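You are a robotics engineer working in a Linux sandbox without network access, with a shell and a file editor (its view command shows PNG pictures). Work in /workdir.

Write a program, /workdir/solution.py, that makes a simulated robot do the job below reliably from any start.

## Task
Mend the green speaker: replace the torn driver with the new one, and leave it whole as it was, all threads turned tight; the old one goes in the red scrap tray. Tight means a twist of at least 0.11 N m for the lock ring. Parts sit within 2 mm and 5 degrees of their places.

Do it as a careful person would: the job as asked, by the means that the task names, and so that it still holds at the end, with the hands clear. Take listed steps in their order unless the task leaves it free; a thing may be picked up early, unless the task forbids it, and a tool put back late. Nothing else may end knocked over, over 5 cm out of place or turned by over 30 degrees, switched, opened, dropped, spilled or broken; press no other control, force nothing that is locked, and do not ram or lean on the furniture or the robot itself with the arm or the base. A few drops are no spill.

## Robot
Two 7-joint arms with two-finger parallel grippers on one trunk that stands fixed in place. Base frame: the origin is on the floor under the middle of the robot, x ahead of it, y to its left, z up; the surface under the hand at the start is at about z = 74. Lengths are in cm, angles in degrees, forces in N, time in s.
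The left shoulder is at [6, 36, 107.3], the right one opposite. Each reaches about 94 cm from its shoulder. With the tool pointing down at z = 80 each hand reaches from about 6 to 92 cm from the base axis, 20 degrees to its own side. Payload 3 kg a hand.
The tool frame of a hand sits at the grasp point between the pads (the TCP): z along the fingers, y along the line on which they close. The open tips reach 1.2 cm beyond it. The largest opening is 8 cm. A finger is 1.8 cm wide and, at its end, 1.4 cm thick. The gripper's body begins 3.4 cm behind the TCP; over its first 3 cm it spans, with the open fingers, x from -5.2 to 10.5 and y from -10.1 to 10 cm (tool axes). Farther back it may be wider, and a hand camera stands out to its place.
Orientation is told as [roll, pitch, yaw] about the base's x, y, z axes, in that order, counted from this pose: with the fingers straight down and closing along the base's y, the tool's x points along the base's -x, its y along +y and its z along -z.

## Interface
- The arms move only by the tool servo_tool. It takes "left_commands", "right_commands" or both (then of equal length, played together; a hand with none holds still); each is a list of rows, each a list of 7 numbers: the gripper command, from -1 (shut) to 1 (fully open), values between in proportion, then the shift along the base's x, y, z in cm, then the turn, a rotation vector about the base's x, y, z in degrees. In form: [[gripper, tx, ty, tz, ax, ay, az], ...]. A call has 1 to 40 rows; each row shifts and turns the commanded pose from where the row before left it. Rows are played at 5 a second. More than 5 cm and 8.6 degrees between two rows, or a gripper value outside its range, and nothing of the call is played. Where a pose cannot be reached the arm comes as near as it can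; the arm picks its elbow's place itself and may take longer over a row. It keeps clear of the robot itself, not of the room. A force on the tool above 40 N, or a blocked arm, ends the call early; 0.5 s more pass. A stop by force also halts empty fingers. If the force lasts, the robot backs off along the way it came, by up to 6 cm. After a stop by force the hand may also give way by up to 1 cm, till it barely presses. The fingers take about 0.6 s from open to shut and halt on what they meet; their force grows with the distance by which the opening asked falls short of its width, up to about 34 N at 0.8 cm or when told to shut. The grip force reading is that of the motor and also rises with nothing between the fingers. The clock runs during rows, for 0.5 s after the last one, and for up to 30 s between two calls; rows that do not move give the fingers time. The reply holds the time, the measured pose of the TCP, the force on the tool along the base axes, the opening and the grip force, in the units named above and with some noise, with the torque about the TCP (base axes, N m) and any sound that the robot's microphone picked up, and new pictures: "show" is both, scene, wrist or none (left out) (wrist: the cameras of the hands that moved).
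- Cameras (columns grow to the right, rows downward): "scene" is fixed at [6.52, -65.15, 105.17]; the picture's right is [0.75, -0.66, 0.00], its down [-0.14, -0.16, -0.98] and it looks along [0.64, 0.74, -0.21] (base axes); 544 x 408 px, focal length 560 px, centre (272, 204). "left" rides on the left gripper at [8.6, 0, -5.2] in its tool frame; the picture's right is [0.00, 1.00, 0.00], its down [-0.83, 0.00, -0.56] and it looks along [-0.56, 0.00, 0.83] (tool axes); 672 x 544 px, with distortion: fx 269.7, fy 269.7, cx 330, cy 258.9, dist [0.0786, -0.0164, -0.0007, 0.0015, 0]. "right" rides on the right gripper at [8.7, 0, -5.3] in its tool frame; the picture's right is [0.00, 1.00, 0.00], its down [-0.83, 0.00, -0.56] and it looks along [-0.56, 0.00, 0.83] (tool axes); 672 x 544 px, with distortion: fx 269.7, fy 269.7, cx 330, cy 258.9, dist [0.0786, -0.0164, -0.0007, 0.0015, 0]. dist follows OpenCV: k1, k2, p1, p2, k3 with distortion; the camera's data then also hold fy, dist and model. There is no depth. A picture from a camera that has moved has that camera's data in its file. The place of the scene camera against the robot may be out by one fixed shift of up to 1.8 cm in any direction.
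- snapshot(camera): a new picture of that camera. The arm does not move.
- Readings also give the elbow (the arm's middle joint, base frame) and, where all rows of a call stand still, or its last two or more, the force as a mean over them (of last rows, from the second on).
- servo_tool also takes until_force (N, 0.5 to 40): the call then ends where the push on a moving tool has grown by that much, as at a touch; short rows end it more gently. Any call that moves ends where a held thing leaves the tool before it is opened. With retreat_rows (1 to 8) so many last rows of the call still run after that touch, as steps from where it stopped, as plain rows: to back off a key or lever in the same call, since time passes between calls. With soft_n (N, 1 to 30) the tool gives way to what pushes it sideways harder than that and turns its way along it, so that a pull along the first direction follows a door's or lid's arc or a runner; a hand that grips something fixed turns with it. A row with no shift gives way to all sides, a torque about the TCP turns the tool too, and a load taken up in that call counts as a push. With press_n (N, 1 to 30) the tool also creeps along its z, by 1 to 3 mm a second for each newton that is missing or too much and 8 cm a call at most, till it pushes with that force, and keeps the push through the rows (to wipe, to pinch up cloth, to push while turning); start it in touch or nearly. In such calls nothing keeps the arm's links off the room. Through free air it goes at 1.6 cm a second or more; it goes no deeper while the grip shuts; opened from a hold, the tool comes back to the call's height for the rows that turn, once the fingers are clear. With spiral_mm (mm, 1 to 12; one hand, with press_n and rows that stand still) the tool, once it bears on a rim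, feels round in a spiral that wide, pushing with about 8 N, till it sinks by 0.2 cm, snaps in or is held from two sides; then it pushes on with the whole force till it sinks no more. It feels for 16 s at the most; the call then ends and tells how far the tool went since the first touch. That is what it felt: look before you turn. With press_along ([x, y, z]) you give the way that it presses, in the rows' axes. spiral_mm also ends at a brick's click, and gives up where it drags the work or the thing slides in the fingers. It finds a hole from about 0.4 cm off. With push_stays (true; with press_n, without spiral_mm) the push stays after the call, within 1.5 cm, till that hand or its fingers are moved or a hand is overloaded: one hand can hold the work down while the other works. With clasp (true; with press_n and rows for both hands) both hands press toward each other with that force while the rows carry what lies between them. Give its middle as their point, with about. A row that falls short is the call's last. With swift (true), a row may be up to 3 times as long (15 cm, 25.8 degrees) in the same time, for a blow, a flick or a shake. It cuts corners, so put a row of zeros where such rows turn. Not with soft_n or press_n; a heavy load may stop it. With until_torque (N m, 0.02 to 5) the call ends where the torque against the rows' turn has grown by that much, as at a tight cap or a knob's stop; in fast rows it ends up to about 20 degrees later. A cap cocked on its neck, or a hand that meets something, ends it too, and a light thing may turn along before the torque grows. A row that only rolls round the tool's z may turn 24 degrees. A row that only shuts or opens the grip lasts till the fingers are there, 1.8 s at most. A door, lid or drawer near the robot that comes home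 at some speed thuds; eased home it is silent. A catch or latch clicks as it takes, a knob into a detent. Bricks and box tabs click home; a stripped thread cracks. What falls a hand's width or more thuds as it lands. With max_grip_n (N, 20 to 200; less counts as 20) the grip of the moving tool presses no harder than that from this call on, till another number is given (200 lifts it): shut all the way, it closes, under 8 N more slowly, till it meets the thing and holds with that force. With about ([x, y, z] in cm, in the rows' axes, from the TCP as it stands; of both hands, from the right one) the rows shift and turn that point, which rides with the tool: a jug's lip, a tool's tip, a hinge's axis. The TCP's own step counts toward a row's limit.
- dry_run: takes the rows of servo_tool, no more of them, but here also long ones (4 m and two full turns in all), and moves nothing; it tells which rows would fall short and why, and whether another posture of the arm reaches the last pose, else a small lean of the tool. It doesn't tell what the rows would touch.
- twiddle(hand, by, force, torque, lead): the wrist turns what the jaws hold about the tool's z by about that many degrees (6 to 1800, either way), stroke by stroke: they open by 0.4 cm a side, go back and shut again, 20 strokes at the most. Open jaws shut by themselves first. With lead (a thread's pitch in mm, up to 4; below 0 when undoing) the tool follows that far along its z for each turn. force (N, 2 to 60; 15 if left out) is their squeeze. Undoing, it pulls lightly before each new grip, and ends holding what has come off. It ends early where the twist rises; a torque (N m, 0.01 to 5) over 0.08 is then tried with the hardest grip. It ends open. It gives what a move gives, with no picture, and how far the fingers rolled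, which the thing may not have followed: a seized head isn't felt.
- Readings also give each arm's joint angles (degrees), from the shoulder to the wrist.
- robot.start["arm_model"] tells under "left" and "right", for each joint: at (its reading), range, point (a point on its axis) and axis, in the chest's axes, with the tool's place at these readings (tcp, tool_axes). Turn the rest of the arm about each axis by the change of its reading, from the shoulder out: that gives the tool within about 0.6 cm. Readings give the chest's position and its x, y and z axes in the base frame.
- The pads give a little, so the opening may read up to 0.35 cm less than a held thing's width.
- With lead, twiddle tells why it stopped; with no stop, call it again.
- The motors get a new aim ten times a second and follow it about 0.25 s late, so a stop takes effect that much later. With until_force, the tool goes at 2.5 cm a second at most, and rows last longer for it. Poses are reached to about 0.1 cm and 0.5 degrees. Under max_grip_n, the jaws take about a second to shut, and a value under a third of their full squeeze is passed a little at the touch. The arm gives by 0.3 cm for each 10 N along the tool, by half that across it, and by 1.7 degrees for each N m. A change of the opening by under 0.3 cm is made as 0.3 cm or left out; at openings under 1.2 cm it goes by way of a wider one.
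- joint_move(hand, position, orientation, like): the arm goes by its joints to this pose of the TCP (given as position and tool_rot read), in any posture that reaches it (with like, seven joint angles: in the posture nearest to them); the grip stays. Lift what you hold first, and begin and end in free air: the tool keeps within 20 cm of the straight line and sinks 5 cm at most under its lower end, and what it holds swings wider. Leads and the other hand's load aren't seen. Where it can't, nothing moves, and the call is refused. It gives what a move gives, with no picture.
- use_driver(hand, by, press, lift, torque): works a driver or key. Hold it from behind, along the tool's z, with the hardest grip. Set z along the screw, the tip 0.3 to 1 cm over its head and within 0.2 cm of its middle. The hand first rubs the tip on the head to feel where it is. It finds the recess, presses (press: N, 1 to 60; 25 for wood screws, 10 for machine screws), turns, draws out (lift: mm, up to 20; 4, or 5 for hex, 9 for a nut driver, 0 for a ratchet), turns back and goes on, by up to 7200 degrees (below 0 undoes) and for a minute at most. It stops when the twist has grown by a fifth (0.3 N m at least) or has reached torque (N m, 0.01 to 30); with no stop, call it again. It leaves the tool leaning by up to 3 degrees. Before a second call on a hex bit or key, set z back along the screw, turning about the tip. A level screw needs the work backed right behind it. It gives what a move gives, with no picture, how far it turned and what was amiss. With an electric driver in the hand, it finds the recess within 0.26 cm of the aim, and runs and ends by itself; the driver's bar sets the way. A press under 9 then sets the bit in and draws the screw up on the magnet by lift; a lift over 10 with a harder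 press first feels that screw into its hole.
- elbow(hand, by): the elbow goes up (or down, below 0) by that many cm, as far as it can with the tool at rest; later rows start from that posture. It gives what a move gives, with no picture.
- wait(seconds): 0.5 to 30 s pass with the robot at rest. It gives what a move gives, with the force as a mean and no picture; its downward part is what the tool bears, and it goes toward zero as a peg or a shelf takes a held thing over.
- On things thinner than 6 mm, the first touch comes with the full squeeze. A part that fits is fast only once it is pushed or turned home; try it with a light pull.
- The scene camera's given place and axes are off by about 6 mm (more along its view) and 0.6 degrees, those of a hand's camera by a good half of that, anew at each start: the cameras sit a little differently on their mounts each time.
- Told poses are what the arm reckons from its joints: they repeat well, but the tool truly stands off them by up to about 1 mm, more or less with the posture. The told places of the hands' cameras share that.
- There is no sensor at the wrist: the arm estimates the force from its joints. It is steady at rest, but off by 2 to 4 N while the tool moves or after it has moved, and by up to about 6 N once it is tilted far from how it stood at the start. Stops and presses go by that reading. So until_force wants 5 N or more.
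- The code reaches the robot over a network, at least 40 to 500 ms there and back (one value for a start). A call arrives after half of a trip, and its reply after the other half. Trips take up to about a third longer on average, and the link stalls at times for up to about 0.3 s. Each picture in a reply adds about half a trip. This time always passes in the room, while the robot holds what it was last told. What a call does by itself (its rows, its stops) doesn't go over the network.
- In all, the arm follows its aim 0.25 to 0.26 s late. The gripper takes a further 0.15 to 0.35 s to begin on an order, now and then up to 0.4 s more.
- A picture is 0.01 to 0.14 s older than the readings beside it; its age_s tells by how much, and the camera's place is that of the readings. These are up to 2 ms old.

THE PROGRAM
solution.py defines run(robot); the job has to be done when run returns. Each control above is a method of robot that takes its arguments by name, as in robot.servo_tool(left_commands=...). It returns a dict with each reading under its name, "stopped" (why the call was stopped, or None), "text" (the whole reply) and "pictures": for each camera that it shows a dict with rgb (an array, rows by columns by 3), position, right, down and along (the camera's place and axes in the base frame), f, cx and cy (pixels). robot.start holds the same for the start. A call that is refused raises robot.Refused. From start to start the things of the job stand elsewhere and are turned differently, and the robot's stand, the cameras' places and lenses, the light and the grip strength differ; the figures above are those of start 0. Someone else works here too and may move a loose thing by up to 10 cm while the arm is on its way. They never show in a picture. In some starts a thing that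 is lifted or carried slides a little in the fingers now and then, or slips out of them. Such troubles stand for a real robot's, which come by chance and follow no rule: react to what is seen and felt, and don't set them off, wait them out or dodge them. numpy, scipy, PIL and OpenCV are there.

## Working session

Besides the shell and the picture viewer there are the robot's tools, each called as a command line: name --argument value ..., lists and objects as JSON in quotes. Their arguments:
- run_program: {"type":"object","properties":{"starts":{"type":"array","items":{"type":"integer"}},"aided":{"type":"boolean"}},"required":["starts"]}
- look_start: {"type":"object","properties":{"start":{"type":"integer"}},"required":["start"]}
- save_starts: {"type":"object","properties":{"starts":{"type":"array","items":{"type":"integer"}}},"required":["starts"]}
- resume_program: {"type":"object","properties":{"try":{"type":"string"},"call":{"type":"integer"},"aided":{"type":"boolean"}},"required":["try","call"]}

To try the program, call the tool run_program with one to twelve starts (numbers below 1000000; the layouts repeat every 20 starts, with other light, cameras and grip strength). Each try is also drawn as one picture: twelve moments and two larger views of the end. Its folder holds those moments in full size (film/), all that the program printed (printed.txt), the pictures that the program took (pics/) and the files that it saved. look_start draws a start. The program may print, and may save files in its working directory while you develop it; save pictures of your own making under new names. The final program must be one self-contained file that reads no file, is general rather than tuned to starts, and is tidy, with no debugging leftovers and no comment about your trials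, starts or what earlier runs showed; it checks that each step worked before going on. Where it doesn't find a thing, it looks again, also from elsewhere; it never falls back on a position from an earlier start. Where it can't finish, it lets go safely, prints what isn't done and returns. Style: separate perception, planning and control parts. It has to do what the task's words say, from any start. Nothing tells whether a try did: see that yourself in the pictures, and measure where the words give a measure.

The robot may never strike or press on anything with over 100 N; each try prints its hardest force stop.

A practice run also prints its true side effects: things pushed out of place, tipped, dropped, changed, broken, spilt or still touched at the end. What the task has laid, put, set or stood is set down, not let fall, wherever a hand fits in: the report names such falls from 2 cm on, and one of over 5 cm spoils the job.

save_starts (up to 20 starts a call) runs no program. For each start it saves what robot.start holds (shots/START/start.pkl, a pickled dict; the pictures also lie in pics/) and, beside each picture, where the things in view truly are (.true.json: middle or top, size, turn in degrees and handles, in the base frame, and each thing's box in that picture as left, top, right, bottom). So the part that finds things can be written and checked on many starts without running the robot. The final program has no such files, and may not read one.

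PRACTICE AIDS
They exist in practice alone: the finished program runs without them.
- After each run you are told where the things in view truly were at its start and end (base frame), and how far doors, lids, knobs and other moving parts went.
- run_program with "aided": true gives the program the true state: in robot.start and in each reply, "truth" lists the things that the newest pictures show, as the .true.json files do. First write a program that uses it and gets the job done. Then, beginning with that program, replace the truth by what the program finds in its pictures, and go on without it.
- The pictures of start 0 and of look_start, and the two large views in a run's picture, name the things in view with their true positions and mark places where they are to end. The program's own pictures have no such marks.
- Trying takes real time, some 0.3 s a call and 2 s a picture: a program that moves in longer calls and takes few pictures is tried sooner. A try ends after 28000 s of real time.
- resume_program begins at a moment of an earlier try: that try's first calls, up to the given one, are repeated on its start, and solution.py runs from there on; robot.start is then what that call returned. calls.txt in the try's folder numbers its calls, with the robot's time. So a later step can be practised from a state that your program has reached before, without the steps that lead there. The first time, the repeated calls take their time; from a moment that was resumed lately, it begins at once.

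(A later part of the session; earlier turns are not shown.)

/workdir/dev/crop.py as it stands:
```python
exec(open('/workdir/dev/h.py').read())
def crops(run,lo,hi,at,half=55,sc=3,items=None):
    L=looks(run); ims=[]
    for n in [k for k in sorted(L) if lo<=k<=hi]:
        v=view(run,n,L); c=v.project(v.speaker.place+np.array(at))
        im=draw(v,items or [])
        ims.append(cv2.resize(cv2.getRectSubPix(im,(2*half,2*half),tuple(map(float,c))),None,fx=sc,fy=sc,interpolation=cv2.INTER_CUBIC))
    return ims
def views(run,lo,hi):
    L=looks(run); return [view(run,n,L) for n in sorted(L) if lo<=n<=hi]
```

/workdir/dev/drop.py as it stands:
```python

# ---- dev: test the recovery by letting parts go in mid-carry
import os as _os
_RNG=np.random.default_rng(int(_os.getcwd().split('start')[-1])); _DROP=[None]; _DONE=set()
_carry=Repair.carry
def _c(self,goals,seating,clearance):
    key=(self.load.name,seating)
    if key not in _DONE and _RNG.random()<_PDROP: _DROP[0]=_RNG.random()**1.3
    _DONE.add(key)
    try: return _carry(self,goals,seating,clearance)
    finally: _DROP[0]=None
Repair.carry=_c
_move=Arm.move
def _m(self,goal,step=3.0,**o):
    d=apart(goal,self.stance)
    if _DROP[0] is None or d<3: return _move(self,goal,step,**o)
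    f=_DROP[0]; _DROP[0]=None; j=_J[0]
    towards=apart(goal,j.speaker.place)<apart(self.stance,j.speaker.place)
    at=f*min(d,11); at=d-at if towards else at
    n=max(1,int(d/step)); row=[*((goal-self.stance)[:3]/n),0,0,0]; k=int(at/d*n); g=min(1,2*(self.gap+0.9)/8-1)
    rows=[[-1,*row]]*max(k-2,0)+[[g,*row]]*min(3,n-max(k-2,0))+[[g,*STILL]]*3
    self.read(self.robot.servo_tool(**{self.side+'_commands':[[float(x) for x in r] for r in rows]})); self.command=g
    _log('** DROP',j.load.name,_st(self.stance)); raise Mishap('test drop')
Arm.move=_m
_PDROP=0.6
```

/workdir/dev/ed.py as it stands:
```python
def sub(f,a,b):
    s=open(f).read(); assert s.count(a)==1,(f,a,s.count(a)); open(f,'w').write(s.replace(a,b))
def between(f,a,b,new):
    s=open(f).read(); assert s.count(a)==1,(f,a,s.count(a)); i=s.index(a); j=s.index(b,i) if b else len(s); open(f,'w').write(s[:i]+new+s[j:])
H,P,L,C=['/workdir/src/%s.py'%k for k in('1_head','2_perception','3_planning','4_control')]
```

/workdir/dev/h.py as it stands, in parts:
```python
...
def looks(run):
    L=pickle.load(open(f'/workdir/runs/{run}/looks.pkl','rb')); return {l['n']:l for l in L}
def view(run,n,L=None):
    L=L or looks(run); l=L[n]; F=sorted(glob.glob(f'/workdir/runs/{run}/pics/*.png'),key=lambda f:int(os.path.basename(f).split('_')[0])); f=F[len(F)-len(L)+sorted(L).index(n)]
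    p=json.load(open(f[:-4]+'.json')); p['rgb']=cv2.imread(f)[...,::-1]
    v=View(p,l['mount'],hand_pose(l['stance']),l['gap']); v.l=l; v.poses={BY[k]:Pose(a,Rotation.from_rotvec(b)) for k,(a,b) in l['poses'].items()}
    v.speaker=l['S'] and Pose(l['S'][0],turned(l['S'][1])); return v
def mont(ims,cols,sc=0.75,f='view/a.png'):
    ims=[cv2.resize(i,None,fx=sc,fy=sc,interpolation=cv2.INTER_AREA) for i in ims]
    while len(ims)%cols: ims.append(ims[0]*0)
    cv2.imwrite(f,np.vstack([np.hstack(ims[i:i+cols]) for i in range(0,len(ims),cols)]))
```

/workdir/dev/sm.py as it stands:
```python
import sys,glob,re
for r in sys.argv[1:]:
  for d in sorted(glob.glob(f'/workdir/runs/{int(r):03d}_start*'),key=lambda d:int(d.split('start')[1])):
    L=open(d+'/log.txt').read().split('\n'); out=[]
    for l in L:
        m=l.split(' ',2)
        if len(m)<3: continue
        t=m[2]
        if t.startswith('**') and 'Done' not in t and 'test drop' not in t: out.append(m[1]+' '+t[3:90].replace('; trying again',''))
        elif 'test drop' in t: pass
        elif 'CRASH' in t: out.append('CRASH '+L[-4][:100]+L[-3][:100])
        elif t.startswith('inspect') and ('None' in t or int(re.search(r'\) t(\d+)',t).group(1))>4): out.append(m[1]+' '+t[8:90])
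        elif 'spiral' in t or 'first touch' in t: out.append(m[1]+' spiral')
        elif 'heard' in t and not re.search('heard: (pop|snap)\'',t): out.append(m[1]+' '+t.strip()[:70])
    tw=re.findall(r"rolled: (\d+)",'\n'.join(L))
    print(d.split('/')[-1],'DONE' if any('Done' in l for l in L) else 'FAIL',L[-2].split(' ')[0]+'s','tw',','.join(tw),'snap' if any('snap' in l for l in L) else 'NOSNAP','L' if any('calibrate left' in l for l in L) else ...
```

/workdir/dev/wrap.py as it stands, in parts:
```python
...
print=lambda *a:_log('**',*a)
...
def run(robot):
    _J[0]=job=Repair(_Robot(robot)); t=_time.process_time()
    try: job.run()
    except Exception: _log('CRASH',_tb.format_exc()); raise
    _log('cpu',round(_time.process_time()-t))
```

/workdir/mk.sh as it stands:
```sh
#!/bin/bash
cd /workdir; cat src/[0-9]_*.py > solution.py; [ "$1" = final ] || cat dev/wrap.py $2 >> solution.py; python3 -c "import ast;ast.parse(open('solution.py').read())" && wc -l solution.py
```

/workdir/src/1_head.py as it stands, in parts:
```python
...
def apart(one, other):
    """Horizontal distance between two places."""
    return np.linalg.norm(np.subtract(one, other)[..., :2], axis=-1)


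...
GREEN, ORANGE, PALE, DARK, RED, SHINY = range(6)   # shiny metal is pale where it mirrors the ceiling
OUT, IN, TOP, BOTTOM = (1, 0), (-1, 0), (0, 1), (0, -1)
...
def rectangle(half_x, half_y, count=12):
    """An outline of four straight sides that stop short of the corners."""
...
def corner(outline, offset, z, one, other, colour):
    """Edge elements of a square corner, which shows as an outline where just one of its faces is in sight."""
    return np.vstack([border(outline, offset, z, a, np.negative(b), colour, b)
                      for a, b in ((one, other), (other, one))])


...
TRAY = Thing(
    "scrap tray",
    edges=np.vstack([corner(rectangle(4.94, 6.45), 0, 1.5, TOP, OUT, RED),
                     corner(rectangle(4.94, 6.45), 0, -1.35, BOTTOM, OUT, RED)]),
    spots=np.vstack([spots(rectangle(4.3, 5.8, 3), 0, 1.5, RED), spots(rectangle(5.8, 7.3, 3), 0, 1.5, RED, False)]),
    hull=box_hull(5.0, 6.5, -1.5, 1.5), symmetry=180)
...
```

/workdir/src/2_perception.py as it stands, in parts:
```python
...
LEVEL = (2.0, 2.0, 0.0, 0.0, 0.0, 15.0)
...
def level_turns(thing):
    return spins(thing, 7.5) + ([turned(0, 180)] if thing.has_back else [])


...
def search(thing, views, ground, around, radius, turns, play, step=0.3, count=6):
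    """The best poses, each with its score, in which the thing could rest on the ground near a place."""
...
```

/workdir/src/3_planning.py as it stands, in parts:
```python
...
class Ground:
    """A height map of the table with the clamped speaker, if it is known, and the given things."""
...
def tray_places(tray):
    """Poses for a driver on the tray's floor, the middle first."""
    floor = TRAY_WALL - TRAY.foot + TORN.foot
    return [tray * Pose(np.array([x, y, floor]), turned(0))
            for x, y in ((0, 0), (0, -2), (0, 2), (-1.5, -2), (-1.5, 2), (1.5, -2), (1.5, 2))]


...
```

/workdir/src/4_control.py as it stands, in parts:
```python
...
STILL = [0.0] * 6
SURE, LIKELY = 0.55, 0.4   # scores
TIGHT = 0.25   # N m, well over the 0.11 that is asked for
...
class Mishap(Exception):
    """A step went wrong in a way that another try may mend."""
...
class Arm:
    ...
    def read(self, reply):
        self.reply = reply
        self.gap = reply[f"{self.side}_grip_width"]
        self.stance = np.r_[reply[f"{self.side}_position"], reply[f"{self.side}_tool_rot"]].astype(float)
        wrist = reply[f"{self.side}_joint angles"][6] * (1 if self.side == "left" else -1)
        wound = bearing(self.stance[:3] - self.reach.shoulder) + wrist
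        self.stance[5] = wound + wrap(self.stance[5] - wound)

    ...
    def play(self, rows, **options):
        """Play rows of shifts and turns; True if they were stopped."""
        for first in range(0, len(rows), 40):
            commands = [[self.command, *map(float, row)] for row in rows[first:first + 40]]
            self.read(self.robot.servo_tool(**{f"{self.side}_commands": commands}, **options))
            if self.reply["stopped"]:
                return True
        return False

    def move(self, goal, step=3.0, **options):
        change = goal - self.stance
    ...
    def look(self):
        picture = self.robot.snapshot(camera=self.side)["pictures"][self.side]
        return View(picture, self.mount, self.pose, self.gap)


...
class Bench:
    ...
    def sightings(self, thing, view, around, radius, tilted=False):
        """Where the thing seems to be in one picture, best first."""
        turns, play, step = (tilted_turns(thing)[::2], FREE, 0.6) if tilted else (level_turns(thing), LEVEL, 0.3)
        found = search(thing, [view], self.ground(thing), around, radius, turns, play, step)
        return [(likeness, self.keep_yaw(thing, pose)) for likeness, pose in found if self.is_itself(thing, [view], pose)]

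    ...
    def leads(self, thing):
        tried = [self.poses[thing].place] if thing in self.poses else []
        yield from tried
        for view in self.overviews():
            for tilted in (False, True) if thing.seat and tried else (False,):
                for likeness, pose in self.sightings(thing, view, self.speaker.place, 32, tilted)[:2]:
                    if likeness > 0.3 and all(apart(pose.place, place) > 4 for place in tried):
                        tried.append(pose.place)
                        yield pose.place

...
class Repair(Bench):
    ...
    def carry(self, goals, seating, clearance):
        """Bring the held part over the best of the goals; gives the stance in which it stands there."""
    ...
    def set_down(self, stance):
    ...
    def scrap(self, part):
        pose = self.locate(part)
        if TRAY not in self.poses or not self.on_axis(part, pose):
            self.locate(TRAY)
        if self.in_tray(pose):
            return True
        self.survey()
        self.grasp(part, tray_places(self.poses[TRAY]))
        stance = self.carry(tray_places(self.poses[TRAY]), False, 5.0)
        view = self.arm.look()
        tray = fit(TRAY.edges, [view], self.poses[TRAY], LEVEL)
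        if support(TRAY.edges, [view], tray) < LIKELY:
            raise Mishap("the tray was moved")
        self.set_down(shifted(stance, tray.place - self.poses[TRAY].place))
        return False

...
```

View /workdir/view/a.png

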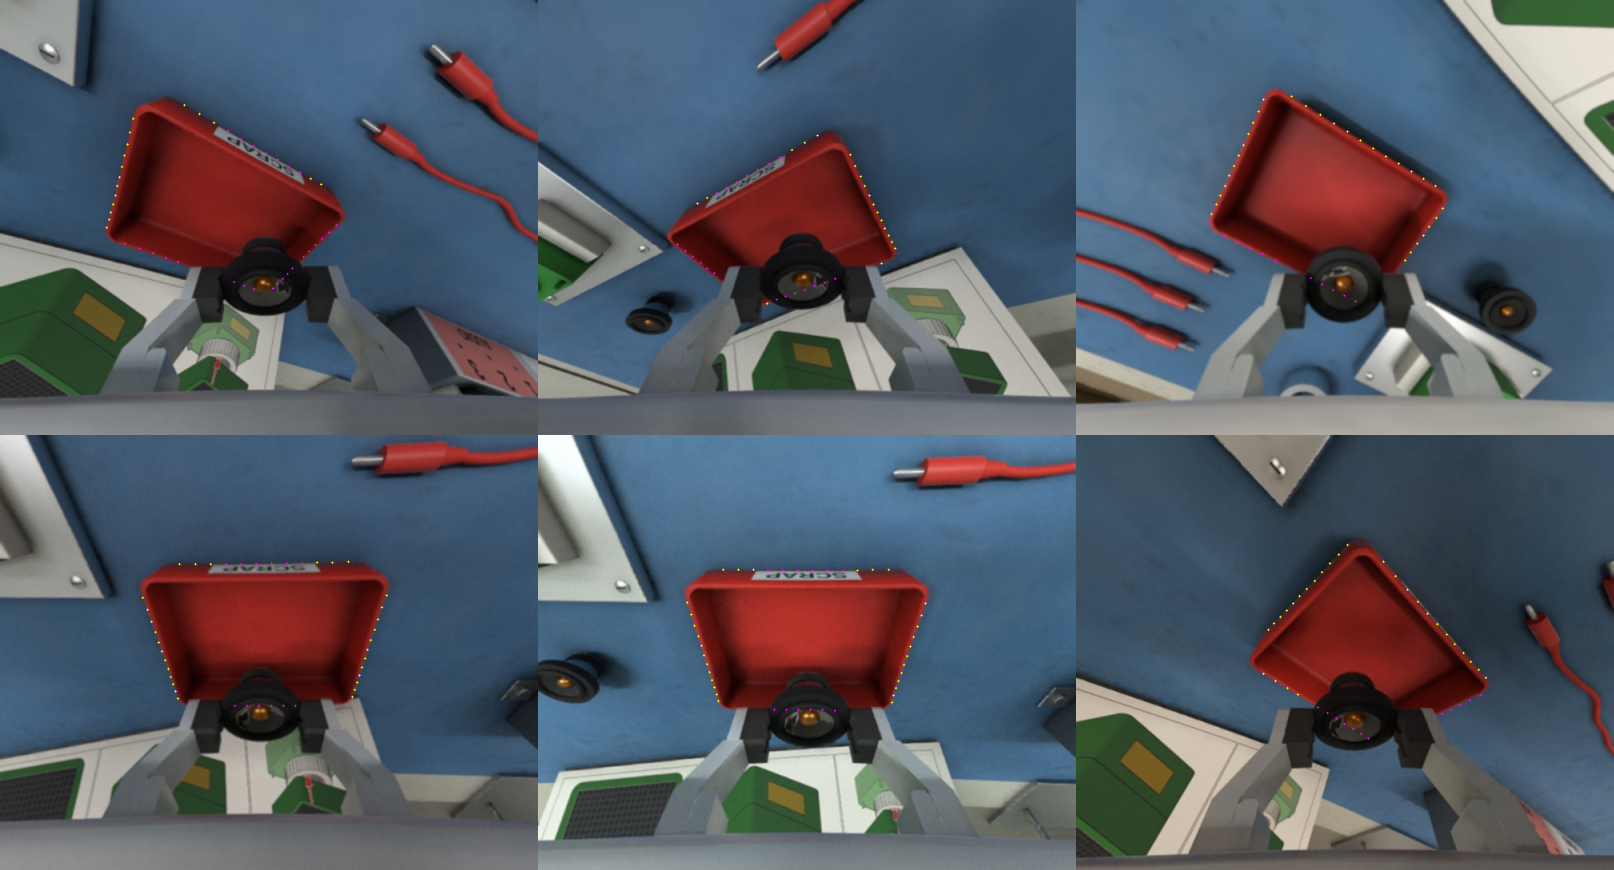

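```bash
cd /workdir && python3 - <<'E'
exec(open('/workdir/dev/ed.py').read())
sub(H,"corner(rectangle(4.94, 6.45), 0, -1.35, BOTTOM, OUT, RED)","corner(rectangle(4.94, 6.45, 2), 0, -1.35, BOTTOM, OUT, RED)")
between(C,"        stance = self.carry(tray_places(self.poses[TRAY]), False, 5.0)","        return False\n\n    # ---- putting together",'''        self.carry(tray_places(self.poses[TRAY]), False, 4.0)
        found = self.sightings(TRAY, self.arm.look(), self.poses[TRAY].place, 13)
        if not found or found[0][0] < FAINT:
            raise Mishap("the tray was moved")
        self.poses[TRAY] = found[0][1]
        self.set_down(self.carry(tray_places(self.poses[TRAY]), False, 4.0))
''')
sub(C,"SURE, LIKELY = 0.55, 0.4   # scores","SURE, LIKELY, FAINT = 0.55, 0.4, 0.3   # scores")
sub(C,"if likeness > 0.3 and all(","if likeness > FAINT and all(")
E
cat > dev/t8.py <<'E'
exec(open('/workdir/dev/crop.py').read())
for run in ['035_start14','035_start12','035_start9','035_start16','035_start1','035_start4']:
    L=looks(run); o=[]
    for n in sorted(L):
        l=L[n]
        if l['S'] and 'scrap tray' in l['poses'] and (l['load']=='torn driver' or (apart(l['stance'][:3],l['poses']['scrap tray'][0])<8 and l['stance'][2]>86)):
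            v=view(run,n,L); R=search(TRAY,[v],Ground(v.speaker.place,v.speaker),v.poses[TRAY].place+(3,2,0),13,level_turns(TRAY),LEVEL)
            o.append((n,'L' if l['load'] else '',[(round(float(s),2),(p.place-v.speaker.place)[:2].round(1).tolist()) for s,p in R[:1]+[r for r in R if apart(r[1].place,R[0][1].place)>1][:1]]))
    print(run,o)
E
python3 dev/t8.py; ./mk.sh dev dev/drop.py
```

```text
035_start14 [(126, '', [(0.95, [7.5, 17.0])]), (152, 'L', [(0.44, [8.0, 17.1]), (0.09, [6.5, 16.6])]), (164, '', [(0.68, [7.9, 17.0]), (0.09, [5.8, 15.4])]), (175, 'L', [(0.48, [8.0, 17.2]), (0.24, [8.1, 18.7])]), (183, '', [(0.68, [8.0, 17.2]), (0.05, [6.3, 17.5])])]
035_start12 [(112, 'L', [(0.69, [8.0, 17.0]), (0.08, [7.9, 15.9])])]
035_start9 [(118, 'L', [(0.77, [8.0, 17.0]), (0.27, [6.2, 17.1])]), (127, '', [(1.0, [8.0, 17.0]), (0.24, [8.0, 15.7])]), (130, '', [(1.0, [8.0, 17.0]), (0.39, [6.5, 15.5])]), (134, '', [(0.97, [7.9, 17.0]), (0.05, [8.9, 16.7])])]
035_start16 [(123, 'L', [(0.77, [8.1, 17.1]), (0.36, [6.0, 17.0])]), (131, '', [(1.0, [8.1, 17.0]), (0.24, [8.0, 18.4])]), (133, '', [(0.97, [7.9, 17.0]), (0.04, [6.6, 17.8])]), (138, '', [(0.97, [8.0, 17.1]), (0.43, [9.3, 17.1])])]
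035_start1 [(109, 'L', [(0.64, [7.9, 16.9]), (0.19, [4.0, 16.9])]), (118, '', [(1.0, [8.0, 17.0])])]
035_start4 [(107, 'L', [(0.74, [8.0, 17.0]), (0.51, [6.9, 17.0])]), (116, '', [(1.0, [8.0, 17.0]), (0.24, [8.0, 15.8])]), (118, '', [(1.0, [8.0, 17.0])]), (122, '', [(1.0, [8.0, 17.1])])]
1400 solution.py
```

run_program --starts '[102,103,105,106,107,108]' --aided true

```text
start 102: the program crashed; ended at 46 s after 29 calls; force stops 0; side effects: mend grille is still touched; picture: runs/039_start102/film.png
truly, at the start (base frame, cm): new driver middle [58.5, -14.8, 75.3], turned -70.0 degrees; green grille middle [64.5, 2.0, 79.0], turned -90.0 degrees; scrap top [72.5, 19.0, 74.4], turned -90.0 degrees; red plug middle [59.0, 26.0, 74.5], turned 180.0 degrees; red plug middle [55.0, 25.2, 74.5], turned 180.0 degrees; red plug middle [63.0, 25.6, 74.5], turned 180.0 degrees; red scrap tray middle [72.5, 19.0, 75.5], turned -90.0 degrees; red audio lead middle [55.0, 40.6, 74.2]; red audio lead middle [59.0, 41.4, 74.2]; red audio lead middle [63.0, 41.0, 74.2]
truly, at the end (base frame, cm): new driver middle [58.5, -14.8, 75.3], turned -70.0 degrees; lock ring middle [64.5, 2.0, 78.9], turned -90.0 degrees; green grille middle [64.5, 2.0, 81.8], turned -90.0 degrees; scrap top [72.5, 19.0, 74.4], turned -90.0 degrees; red scrap tray middle [72.5, 19.0, 75.5], turned -90.0 degrees; red plug middle [63.0, 25.6, 74.5], turned 180.0 degrees; red plug middle [59.0, 26.0, 74.5], turned 180.0 degrees; red plug middle [55.0, 25.2, 74.5], turned 180.0 degrees; leaflet middle [97.8, 4.5, 87.3], turned -106.0 degrees; red plug middle [55.0, 56.0, 74.5], turned 0.0 degrees; red audio lead middle [55.0, 40.6, 74.2]; slim white plug middle [53.0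, 62.0, 74.4], turned 180.0 degrees; red audio lead middle [59.0, 41.4, 74.2]; red plug middle [59.0, 56.8, 74.5], turned 0.0 degrees; red audio lead middle [63.0, 41.0, 74.2]; slim white plug middle [57.0, 61.4, 74.4], turned 180.0 degrees
Traceback (most recent call last):
  File "solution.py", line 1373, in run
    try: job.run()
         ~~~~~~~^^
  File "solution.py", line 1303, in run
    self.persist(*steps[0][1:])
    ~~~~~~~~~~~~^^^^^^^^^^^^^^^
  File "solution.py", line 1139, in persist
    if attempt(part):
       ~~~~~~~^^^^^^
  File "solution.py", line 1151, in take_off
    self.park(part)
    ~~~~~~~~~^^^^^^
  File "solution.py", line 1161, in park
    self.set_down(self.carry(goals, False, 1.5))
                  ~~~~~~~~~~^^^^^^^^^^^^^^^^^^^
  File "solution.py", line 1385, in _c
    try: return _carry(self,goals,seating,clearance)
                ~~~~~~^^^^^^^^^^^^^^^^^^^^^^^^^^^^^^
  File "solution.py", line 1095, in carry
    self.travel(raised(found[1], clearance))
    ~~~~~~~~~~~^^^^^^^^^^^^^^^^^^^^^^^^^^^^^
  File "solution.py", line 860, in travel
    arm.move(stop, 2.0 if self.load else 3.0)
    ~~~~~~~~^^^^^^^^^^^^^^^^^^^^^^^^^^^^^^^^^
  File "solution.py", line 1393, in _m
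    towards=apart(goal,j.speaker.place)<apart(self.stance,j.speaker.place)
            ~~~~~^^^^^^^^^^^^^^^^^^^^^^
  File "solution.py", line 46, in apart
    return np.linalg.norm(np.subtract(one, other)[..., :2], axis=-1)
                          ~~~~~~~~~~~^^^^^^^^^^^^
ValueError: operands could not be broadcast together with shapes (6,) (3,)

start 103: the program crashed; ended at 50 s after 30 calls; force stops 0; side effects: mend grille is still touched; picture: runs/039_start103/film.png
truly, at the start (base frame, cm): new driver middle [78.6, -18.4, 75.3], turned -180.0 degrees; green grille middle [69.5, -8.0, 79.0], turned -90.0 degrees; scrap top [77.5, 9.0, 74.4], turned -90.0 degrees; red plug middle [60.0, 15.2, 74.5], turned -180.0 degrees; red plug middle [64.0, 16.0, 74.5], turned -180.0 degrees; red plug middle [68.0, 15.6, 74.5], turned -180.0 degrees; red audio lead middle [60.0, 30.6, 74.2]; red audio lead middle [64.0, 31.4, 74.2]; red audio lead middle [68.0, 31.0, 74.2]; red scrap tray middle [77.5, 9.0, 75.5], turned -90.0 degrees; red plug middle [60.0, 46.0, 74.5], turned 0.0 degrees
truly, at the end (base frame, cm): new driver middle [78.6, -18.4, 75.3], turned -180.0 degrees; lock ring middle [69.5, -8.0, 78.9], turned -90.0 degrees; green grille middle [69.5, -8.0, 81.8], turned -90.0 degrees; scrap top [77.5, 9.0, 74.4], turned -90.0 degrees; red scrap tray middle [77.5, 9.0, 75.5], turned -90.0 degrees; red plug middle [68.0, 15.6, 74.5], turned -180.0 degrees; red plug middle [64.0, 16.0, 74.5], turned -180.0 degrees; red plug middle [60.0, 15.2, 74.5], turned -180.0 degrees; leaflet middle [100.3, 1.3, 87.3], turned -94.0 degrees; slim white plug middle [58.0, 52.0, 74.4], turned -180.0 degrees; red plug middle [60.0, 46.0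, 74.5], turned 0.0 degrees; red audio lead middle [68.0, 31.0, 74.2]; slim white plug middle [62.0, 51.4, 74.4], turned -180.0 degrees; red audio lead middle [60.0, 30.6, 74.2]; red audio lead middle [64.0, 31.4, 74.2]; red plug middle [64.0, 46.8, 74.5], turned 0.0 degrees
Traceback (most recent call last):
  File "solution.py", line 1373, in run
    try: job.run()
         ~~~~~~~^^
  File "solution.py", line 1303, in run
    self.persist(*steps[0][1:])
    ~~~~~~~~~~~~^^^^^^^^^^^^^^^
  File "solution.py", line 1139, in persist
    if attempt(part):
       ~~~~~~~^^^^^^
  File "solution.py", line 1151, in take_off
    self.park(part)
    ~~~~~~~~~^^^^^^
  File "solution.py", line 1161, in park
    self.set_down(self.carry(goals, False, 1.5))
                  ~~~~~~~~~~^^^^^^^^^^^^^^^^^^^
  File "solution.py", line 1385, in _c
    try: return _carry(self,goals,seating,clearance)
                ~~~~~~^^^^^^^^^^^^^^^^^^^^^^^^^^^^^^
  File "solution.py", line 1095, in carry
    self.travel(raised(found[1], clearance))
    ~~~~~~~~~~~^^^^^^^^^^^^^^^^^^^^^^^^^^^^^
  File "solution.py", line 860, in travel
    arm.move(stop, 2.0 if self.load else 3.0)
    ~~~~~~~~^^^^^^^^^^^^^^^^^^^^^^^^^^^^^^^^^
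  File "solution.py", line 1393, in _m
    towards=apart(goal,j.speaker.place)<apart(self.stance,j.speaker.place)
            ~~~~~^^^^^^^^^^^^^^^^^^^^^^
  File "solution.py", line 46, in apart
    return np.linalg.norm(np.subtract(one, other)[..., :2], axis=-1)
                          ~~~~~~~~~~~^^^^^^^^^^^^
ValueError: operands could not be broadcast together with shapes (6,) (3,)

start 105: the program crashed; ended at 192 s after 80 calls; force stops 0; side effects: mend gasket is still touched; picture: runs/039_start105/film.png
truly, at the start (base frame, cm): new driver middle [61.1, -24.0, 75.3], turned 161.0 degrees; green grille middle [59.5, -8.0, 79.0], turned -90.0 degrees; scrap top [67.5, 9.0, 74.4], turned -90.0 degrees; red plug middle [58.0, 15.6, 74.5], turned 180.0 degrees; red scrap tray middle [67.5, 9.0, 75.5], turned -90.0 degrees; red plug middle [54.0, 16.0, 74.5], turned 180.0 degrees; red plug middle [50.0, 15.2, 74.5], turned 180.0 degrees; red audio lead middle [58.0, 31.0, 74.2]; red audio lead middle [54.0, 31.4, 74.2]; red audio lead middle [50.0, 30.6, 74.2]; leaflet middle [93.9, -0.3, 87.3], turned -99.0 degrees; red plug middle [58.0, 46.4, 74.5], turned 0.0 degrees
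truly, at the end (base frame, cm): new driver middle [61.1, -24.0, 75.3], turned 161.0 degrees; orange gasket middle [59.4, -7.9, 80.6], turned -91.0 degrees; lock ring middle [50.5, -18.9, 74.8], turned 84.0 degrees; green grille middle [49.5, -8.0, 75.1], turned -90.0 degrees; torn driver middle [59.5, -7.9, 77.9], turned -90.0 degrees; scrap top [67.5, 9.0, 74.4], turned -90.0 degrees; red scrap tray middle [67.5, 9.0, 75.5], turned -90.0 degrees; red plug middle [58.0, 15.6, 74.5], turned 180.0 degrees; red plug middle [54.0, 16.0, 74.5], turned 180.0 degrees; red plug middle [50.0, 15.2, 74.5], turned 180.0 degrees; leaflet middle [93.9, -0.3, 87.3], turned -99.0 degrees; slim white plug middle [48.0, 52.0, 74.4], turned 180.0 degrees; red plug middle [50.0, 46.0, 74.5], turned 0.0 degrees; slim white plug middle [52.0, 51.4, 74.4], turned 180.0 degrees; red plug middle [54.0, 46.8, 74.5], turned 0.0 degrees; slim white plug middle [56.0, 51.8, 74.4], turned 180.0 degrees
Traceback (most recent call last):
  File "solution.py", line 1373, in run
    try: job.run()
         ~~~~~~~^^
  File "solution.py", line 1303, in run
    self.persist(*steps[0][1:])
    ~~~~~~~~~~~~^^^^^^^^^^^^^^^
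  File "solution.py", line 1139, in persist
    if attempt(part):
       ~~~~~~~^^^^^^
  File "solution.py", line 1151, in take_off
    self.park(part)
    ~~~~~~~~~^^^^^^
  File "solution.py", line 1161, in park
    self.set_down(self.carry(goals, False, 1.5))
                  ~~~~~~~~~~^^^^^^^^^^^^^^^^^^^
  File "solution.py", line 1385, in _c
    try: return _carry(self,goals,seating,clearance)
                ~~~~~~^^^^^^^^^^^^^^^^^^^^^^^^^^^^^^
  File "solution.py", line 1095, in carry
    self.travel(raised(found[1], clearance))
    ~~~~~~~~~~~^^^^^^^^^^^^^^^^^^^^^^^^^^^^^
  File "solution.py", line 860, in travel
    arm.move(stop, 2.0 if self.load else 3.0)
    ~~~~~~~~^^^^^^^^^^^^^^^^^^^^^^^^^^^^^^^^^
  File "solution.py", line 1393, in _m
    towards=apart(goal,j.speaker.place)<apart(self.stance,j.speaker.place)
            ~~~~~^^^^^^^^^^^^^^^^^^^^^^
  File "solution.py", line 46, in apart
    return np.linalg.norm(np.subtract(one, other)[..., :2], axis=-1)
                          ~~~~~~~~~~~^^^^^^^^^^^^
ValueError: operands could not be broadcast together with shapes (6,) (3,)

start 106: the program crashed; ended at 175 s after 59 calls; force stops 0; side effects: mend ring is still touched; picture: runs/039_start106/film.png
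truly, at the start (base frame, cm): new driver middle [63.4, -9.2, 75.3], turned 41.0 degrees; green grille middle [59.5, 7.0, 79.0], turned -90.0 degrees; scrap top [67.5, 24.0, 74.4], turned -90.0 degrees; red plug middle [58.0, 30.6, 74.5], turned -180.0 degrees; red plug middle [54.0, 31.0, 74.5], turned -180.0 degrees; red scrap tray middle [67.5, 24.0, 75.5], turned -90.0 degrees; red plug middle [50.0, 30.2, 74.5], turned -180.0 degrees; red audio lead middle [58.0, 46.0, 74.2]; red audio lead middle [54.0, 46.4, 74.2]; red audio lead middle [50.0, 45.6, 74.2]; leaflet middle [90.8, 16.7, 87.3], turned -82.0 degrees; red plug middle [58.0, 61.4, 74.5], turned 0.0 degrees; red plug middle [54.0, 61.8, 74.5], turned 0.0 degrees; red plug middle [50.0, 61.0, 74.5], turned 0.0 degrees; slim white plug middle [56.0, 66.8, 74.4], turned -180.0 degrees; slim white plug middle [52.0, 66.4, 74.4], turned -180.0 degrees
truly, at the end (base frame, cm): new driver middle [63.4, -9.2, 75.3], turned 41.0 degrees; orange gasket middle [59.5, 7.0, 79.2], turned -90.0 degrees; lock ring middle [57.4, 5.3, 81.3], turned 91.0 degrees; green grille middle [49.5, 7.0, 75.1], turned -90.0 degrees; torn driver middle [59.5, 7.0, 77.9], turned -90.0 degrees; scrap top [67.5, 24.0, 74.4], turned -90.0 degrees; red scrap tray middle [67.5, 24.0, 75.5], turned -90.0 degrees; red plug middle [58.0, 30.6, 74.5], turned -180.0 degrees; red plug middle [54.0, 31.0, 74.5], turned -180.0 degrees; red plug middle [50.0, 30.2, 74.5], turned -180.0 degrees; leaflet middle [90.8, 16.7, 87.3], turned -82.0 degrees; red audio lead middle [50.0, 45.6, 74.2]; red audio lead middle [54.0, 46.4, 74.2]; red plug middle [50.0, 61.0, 74.5], turned 0.0 degrees; red audio lead middle [58.0, 46.0, 74.2]; red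 plug middle [54.0, 61.8, 74.5], turned 0.0 degrees
Traceback (most recent call last):
  File "solution.py", line 1373, in run
    try: job.run()
         ~~~~~~~^^
  File "solution.py", line 1303, in run
    self.persist(*steps[0][1:])
    ~~~~~~~~~~~~^^^^^^^^^^^^^^^
  File "solution.py", line 1139, in persist
    if attempt(part):
       ~~~~~~~^^^^^^
  File "solution.py", line 1151, in take_off
    self.park(part)
    ~~~~~~~~~^^^^^^
  File "solution.py", line 1161, in park
    self.set_down(self.carry(goals, False, 1.5))
                  ~~~~~~~~~~^^^^^^^^^^^^^^^^^^^
  File "solution.py", line 1385, in _c
    try: return _carry(self,goals,seating,clearance)
                ~~~~~~^^^^^^^^^^^^^^^^^^^^^^^^^^^^^^
  File "solution.py", line 1095, in carry
    self.travel(raised(found[1], clearance))
    ~~~~~~~~~~~^^^^^^^^^^^^^^^^^^^^^^^^^^^^^
  File "solution.py", line 860, in travel
    arm.move(stop, 2.0 if self.load else 3.0)
    ~~~~~~~~^^^^^^^^^^^^^^^^^^^^^^^^^^^^^^^^^
  File "solution.py", line 1393, in _m
    towards=apart(goal,j.speaker.place)<apart(self.stance,j.speaker.place)
            ~~~~~^^^^^^^^^^^^^^^^^^^^^^
  File "solution.py", line 46, in apart
    return np.linalg.norm(np.subtract(one, other)[..., :2], axis=-1)
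                          ~~~~~~~~~~~^^^^^^^^^^^^
ValueError: operands could not be broadcast together with shapes (6,) (3,)

start 107: the program crashed; ended at 159 s after 58 calls; force stops 0; side effects: mend ring is still touched; picture: runs/039_start107/film.png
truly, at the start (base frame, cm): new driver middle [75.8, -0.1, 75.3], turned -116.0 degrees; green grille middle [64.5, -3.0, 79.0], turned -90.0 degrees; scrap top [72.5, 14.0, 74.4], turned -90.0 degrees; red plug middle [59.0, 21.0, 74.5], turned 180.0 degrees; red plug middle [55.0, 20.2, 74.5], turned 180.0 degrees; red audio lead middle [55.0, 35.6, 74.2]; red audio lead middle [59.0, 36.4, 74.2]; red plug middle [63.0, 20.6, 74.5], turned 180.0 degrees; red audio lead middle [63.0, 36.0, 74.2]; red scrap tray middle [72.5, 14.0, 75.5], turned -90.0 degrees; red plug middle [55.0, 51.0, 74.5], turned 0.0 degrees; red plug middle [59.0, 51.8, 74.5], turned 0.0 degrees; red plug middle [63.0, 51.4, 74.5], turned 0.0 degrees; slim white plug middle [57.0, 56.4, 74.4], turned 180.0 degrees; slim white plug middle [53.0, 57.0, 74.4], turned 180.0 degrees; slim white plug middle [61.0, 56.8, 74.4], turned 180.0 degrees
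truly, at the end (base frame, cm): new driver middle [75.8, -0.1, 75.3], turned -116.0 degrees; orange gasket middle [64.5, -3.0, 79.2], turned -90.0 degrees; lock ring middle [63.4, -3.5, 81.3], turned 90.0 degrees; green grille middle [54.6, -3.0, 75.1], turned -90.0 degrees; torn driver middle [64.5, -3.0, 77.9], turned -90.0 degrees; scrap top [72.5, 14.0, 74.4], turned -90.0 degrees; red scrap tray middle [72.5, 14.0, 75.5], turned -90.0 degrees; red plug middle [63.0, 20.6, 74.5], turned 180.0 degrees; red plug middle [59.0, 21.0, 74.5], turned 180.0 degrees; red plug middle [55.0, 20.2, 74.5], turned 180.0 degrees; leaflet middle [97.7, -2.0, 87.3], turned -83.0 degrees; red plug middle [55.0, 51.0, 74.5], turned 0.0 degrees; slim white plug middle [53.0, 57.0, 74.4], turned 180.0 degrees; slim white plug middle [57.0, 56.4, 74.4], turned 180.0 degrees; red plug middle [59.0, 51.8, 74.5], turned 0.0 degrees; red audio lead middle [55.0, 35.6, 74.2]
Traceback (most recent call last):
  File "solution.py", line 1373, in run
    try: job.run()
         ~~~~~~~^^
  File "solution.py", line 1303, in run
    self.persist(*steps[0][1:])
    ~~~~~~~~~~~~^^^^^^^^^^^^^^^
  File "solution.py", line 1139, in persist
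    if attempt(part):
       ~~~~~~~^^^^^^
  File "solution.py", line 1151, in take_off
    self.park(part)
    ~~~~~~~~~^^^^^^
  File "solution.py", line 1161, in park
    self.set_down(self.carry(goals, False, 1.5))
                  ~~~~~~~~~~^^^^^^^^^^^^^^^^^^^
  File "solution.py", line 1385, in _c
    try: return _carry(self,goals,seating,clearance)
                ~~~~~~^^^^^^^^^^^^^^^^^^^^^^^^^^^^^^
  File "solution.py", line 1095, in carry
    self.travel(raised(found[1], clearance))
    ~~~~~~~~~~~^^^^^^^^^^^^^^^^^^^^^^^^^^^^^
  File "solution.py", line 860, in travel
    arm.move(stop, 2.0 if self.load else 3.0)
    ~~~~~~~~^^^^^^^^^^^^^^^^^^^^^^^^^^^^^^^^^
  File "solution.py", line 1393, in _m
    towards=apart(goal,j.speaker.place)<apart(self.stance,j.speaker.place)
            ~~~~~^^^^^^^^^^^^^^^^^^^^^^
  File "solution.py", line 46, in apart
    return np.linalg.norm(np.subtract(one, other)[..., :2], axis=-1)
                          ~~~~~~~~~~~^^^^^^^^^^^^
ValueError: operands could not be broadcast together with shapes (6,) (3,)

start 108: the program crashed; ended at 211 s after 97 calls; force stops 0; side effects: mend gasket is still touched; picture: runs/039_start108/film.png
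truly, at the start (base frame, cm): new driver middle [78.7, -11.8, 75.3], turned -67.0 degrees; green grille middle [69.5, -3.0, 79.0], turned -90.0 degrees; scrap top [77.5, 14.0, 74.4], turned -90.0 degrees; red audio lead middle [60.0, 35.6, 74.2]; red audio lead middle [64.0, 36.4, 74.2]; red audio lead middle [68.0, 36.0, 74.2]; red plug middle [64.0, 21.0, 74.5], turned -180.0 degrees; red plug middle [60.0, 20.2, 74.5], turned -180.0 degrees; red plug middle [68.0, 20.6, 74.5], turned -180.0 degrees; red plug middle [60.0, 51.0, 74.5], turned 0.0 degrees; red plug middle [64.0, 51.8, 74.5], turned 0.0 degrees; red plug middle [68.0, 51.4, 74.5], turned 0.0 degrees; red scrap tray middle [77.5, 14.0, 75.5], turned -90.0 degrees; slim white plug middle [62.0, 56.4, 74.4], turned -180.0 degrees; slim white plug middle [66.0, 56.8, 74.4], turned -180.0 degrees; slim white plug middle [58.0, 57.0, 74.4], turned -180.0 degrees
truly, at the end (base frame, cm): new driver middle [78.7, -11.8, 75.3], turned -67.0 degrees; orange gasket middle [69.4, -3.0, 80.5], turned -94.0 degrees; lock ring middle [61.4, -15.0, 74.8], turned 96.0 degrees; green grille middle [59.5, -4.0, 75.1], turned -90.0 degrees; torn driver middle [69.5, -2.9, 77.9], turned -94.0 degrees; scrap top [77.5, 14.0, 74.4], turned -90.0 degrees; red scrap tray middle [77.5, 14.0, 75.5], turned -90.0 degrees; red plug middle [68.0, 20.6, 74.5], turned -180.0 degrees; red plug middle [64.0, 21.0, 74.5], turned -180.0 degrees; red plug middle [60.0, 20.2, 74.5], turned -180.0 degrees; leaflet middle [103.4, 1.9, 87.3], turned -94.0 degrees; red audio lead middle [68.0, 36.0, 74.2]; red audio lead middle [64.0, 36.4, 74.2]; red audio lead middle [60.0, 35.6, 74.2]; slim white plug middle [58.0, 57.0, 74.4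], turned -180.0 degrees; red plug middle [60.0, 51.0, 74.5], turned 0.0 degrees
Traceback (most recent call last):
  File "solution.py", line 1373, in run
    try: job.run()
         ~~~~~~~^^
  File "solution.py", line 1303, in run
    self.persist(*steps[0][1:])
    ~~~~~~~~~~~~^^^^^^^^^^^^^^^
  File "solution.py", line 1139, in persist
    if attempt(part):
       ~~~~~~~^^^^^^
  File "solution.py", line 1151, in take_off
    self.park(part)
    ~~~~~~~~~^^^^^^
  File "solution.py", line 1161, in park
    self.set_down(self.carry(goals, False, 1.5))
                  ~~~~~~~~~~^^^^^^^^^^^^^^^^^^^
  File "solution.py", line 1385, in _c
    try: return _carry(self,goals,seating,clearance)
                ~~~~~~^^^^^^^^^^^^^^^^^^^^^^^^^^^^^^
  File "solution.py", line 1095, in carry
    self.travel(raised(found[1], clearance))
    ~~~~~~~~~~~^^^^^^^^^^^^^^^^^^^^^^^^^^^^^
  File "solution.py", line 860, in travel
    arm.move(stop, 2.0 if self.load else 3.0)
    ~~~~~~~~^^^^^^^^^^^^^^^^^^^^^^^^^^^^^^^^^
  File "solution.py", line 1393, in _m
    towards=apart(goal,j.speaker.place)<apart(self.stance,j.speaker.place)
            ~~~~~^^^^^^^^^^^^^^^^^^^^^^
  File "solution.py", line 46, in apart
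    return np.linalg.norm(np.subtract(one, other)[..., :2], axis=-1)
                          ~~~~~~~~~~~^^^^^^^^^^^^
ValueError: operands could not be broadcast together with shapes (6,) (3,)
```

```bash
cd /workdir; python3 dev/sm.py 39
```

```text
039_start102 FAIL s tw  NOSNAP  CRASH                           ~~~~~~~~~~~^^^^^^^^^^^^ValueError: operands could not be broadcast together with shapes (6,) (3,) 
039_start103 FAIL s tw  NOSNAP  CRASH                           ~~~~~~~~~~~^^^^^^^^^^^^ValueError: operands could not be broadcast together with shapes (6,) (3,) 
039_start105 FAIL s tw  NOSNAP  CRASH                           ~~~~~~~~~~~^^^^^^^^^^^^ValueError: operands could not be broadcast together with shapes (6,) (3,) 
039_start106 FAIL s tw  NOSNAP  CRASH                           ~~~~~~~~~~~^^^^^^^^^^^^ValueError: operands could not be broadcast together with shapes (6,) (3,) 
039_start107 FAIL s tw  NOSNAP  CRASH                           ~~~~~~~~~~~^^^^^^^^^^^^ValueError: operands could not be broadcast together with shapes (6,) (3,) 
039_start108 FAIL s tw  NOSNAP  #31 grille: stopped in row 3 (right hand): the held thing left the tool; the commanded pose; CRASH                           ~~~~~~~~~~~^^^^^^^^^^^^ValueError: operands could not be broadcast together with shapes (6,) (3,) 
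```

```bash
cd /workdir && sed -i 's/towards=apart(goal,j.speaker.place)<apart(self.stance,j.speaker.place)/towards=apart(goal[:3],j.speaker.place)<apart(self.stance[:3],j.speaker.place)/' dev/drop.py && sed -i "s/_log('CRASH',_tb.format_exc()); raise/_log('CRASH',_tb.format_exc())/" dev/wrap.py && ./mk.sh dev dev/drop.py
```

```text
1400 solution.py
```

run_program --starts '[102]' --aided true

```text
start 102: the program ran to its end; ended at 144 s after 70 calls; force stops 0; side effects: none; picture: runs/040_start102/film.png
truly, at the start (base frame, cm): new driver middle [58.5, -14.8, 75.3], turned -70.0 degrees; green grille middle [64.5, 2.0, 79.0], turned -90.0 degrees; scrap top [72.5, 19.0, 74.4], turned -90.0 degrees; red plug middle [59.0, 26.0, 74.5], turned 180.0 degrees; red plug middle [55.0, 25.2, 74.5], turned 180.0 degrees; red plug middle [63.0, 25.6, 74.5], turned 180.0 degrees; red scrap tray middle [72.5, 19.0, 75.5], turned -90.0 degrees; red audio lead middle [55.0, 40.6, 74.2]; red audio lead middle [59.0, 41.4, 74.2]; red audio lead middle [63.0, 41.0, 74.2]
truly, at the end (base frame, cm): new driver middle [58.5, -14.8, 75.3], turned -70.0 degrees; orange gasket middle [64.5, 2.0, 79.2], turned -90.0 degrees; lock ring middle [64.5, 2.0, 78.9], turned -90.0 degrees; green grille middle [49.7, 2.3, 75.1], turned -63.0 degrees; torn driver middle [64.5, 2.0, 77.9], turned -90.0 degrees; scrap top [72.5, 19.0, 74.4], turned -90.0 degrees; red plug middle [55.0, 56.0, 74.5], turned 0.0 degrees; red audio lead middle [55.0, 40.6, 74.2]; slim white plug middle [53.0, 62.0, 74.4], turned 180.0 degrees; red audio lead middle [59.0, 41.4, 74.2]; red plug middle [59.0, 56.8, 74.5], turned 0.0 degrees; slim white plug middle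 [57.0, 61.4, 74.4], turned 180.0 degrees; red audio lead middle [63.0, 41.0, 74.2]; red plug middle [63.0, 56.4, 74.5], turned 0.0 degrees; slim white plug middle [61.0, 61.8, 74.4], turned 180.0 degrees; red plug middle [55.0, 25.2, 74.5], turned 180.0 degrees
solution.py:386: RuntimeWarning: Mean of empty slice.
  colour = [view.colour_match(marks[keep], points[keep]) for view, keep in seen if keep.mean() > 0.4]
  ret = ret.dtype.type(ret / rcount)
```

```bash
cd /workdir; python3 dev/sm.py 40
```

```text
040_start102 FAIL 144s tw  snap  #36 DROP grille (-7.51,0.00,8.28)(0,0,0); #46 grille None | true (-14.8,0.3,1.1) t180; #61 grille None | true (-14.8,0.3,1.1) t180; #67 Stopped: the grille is not to be found. Not done: take off the grille, take off the loc
```

```bash
cd /workdir && cat > dev/t8.py <<'E'
exec(open('/workdir/dev/crop.py').read())
mont(crops('040_start102',50,61,(-14.8,0.3,1.1),half=90,sc=2.5),4,1)
E
python3 dev/t8.py
```

```text
(no output)
```

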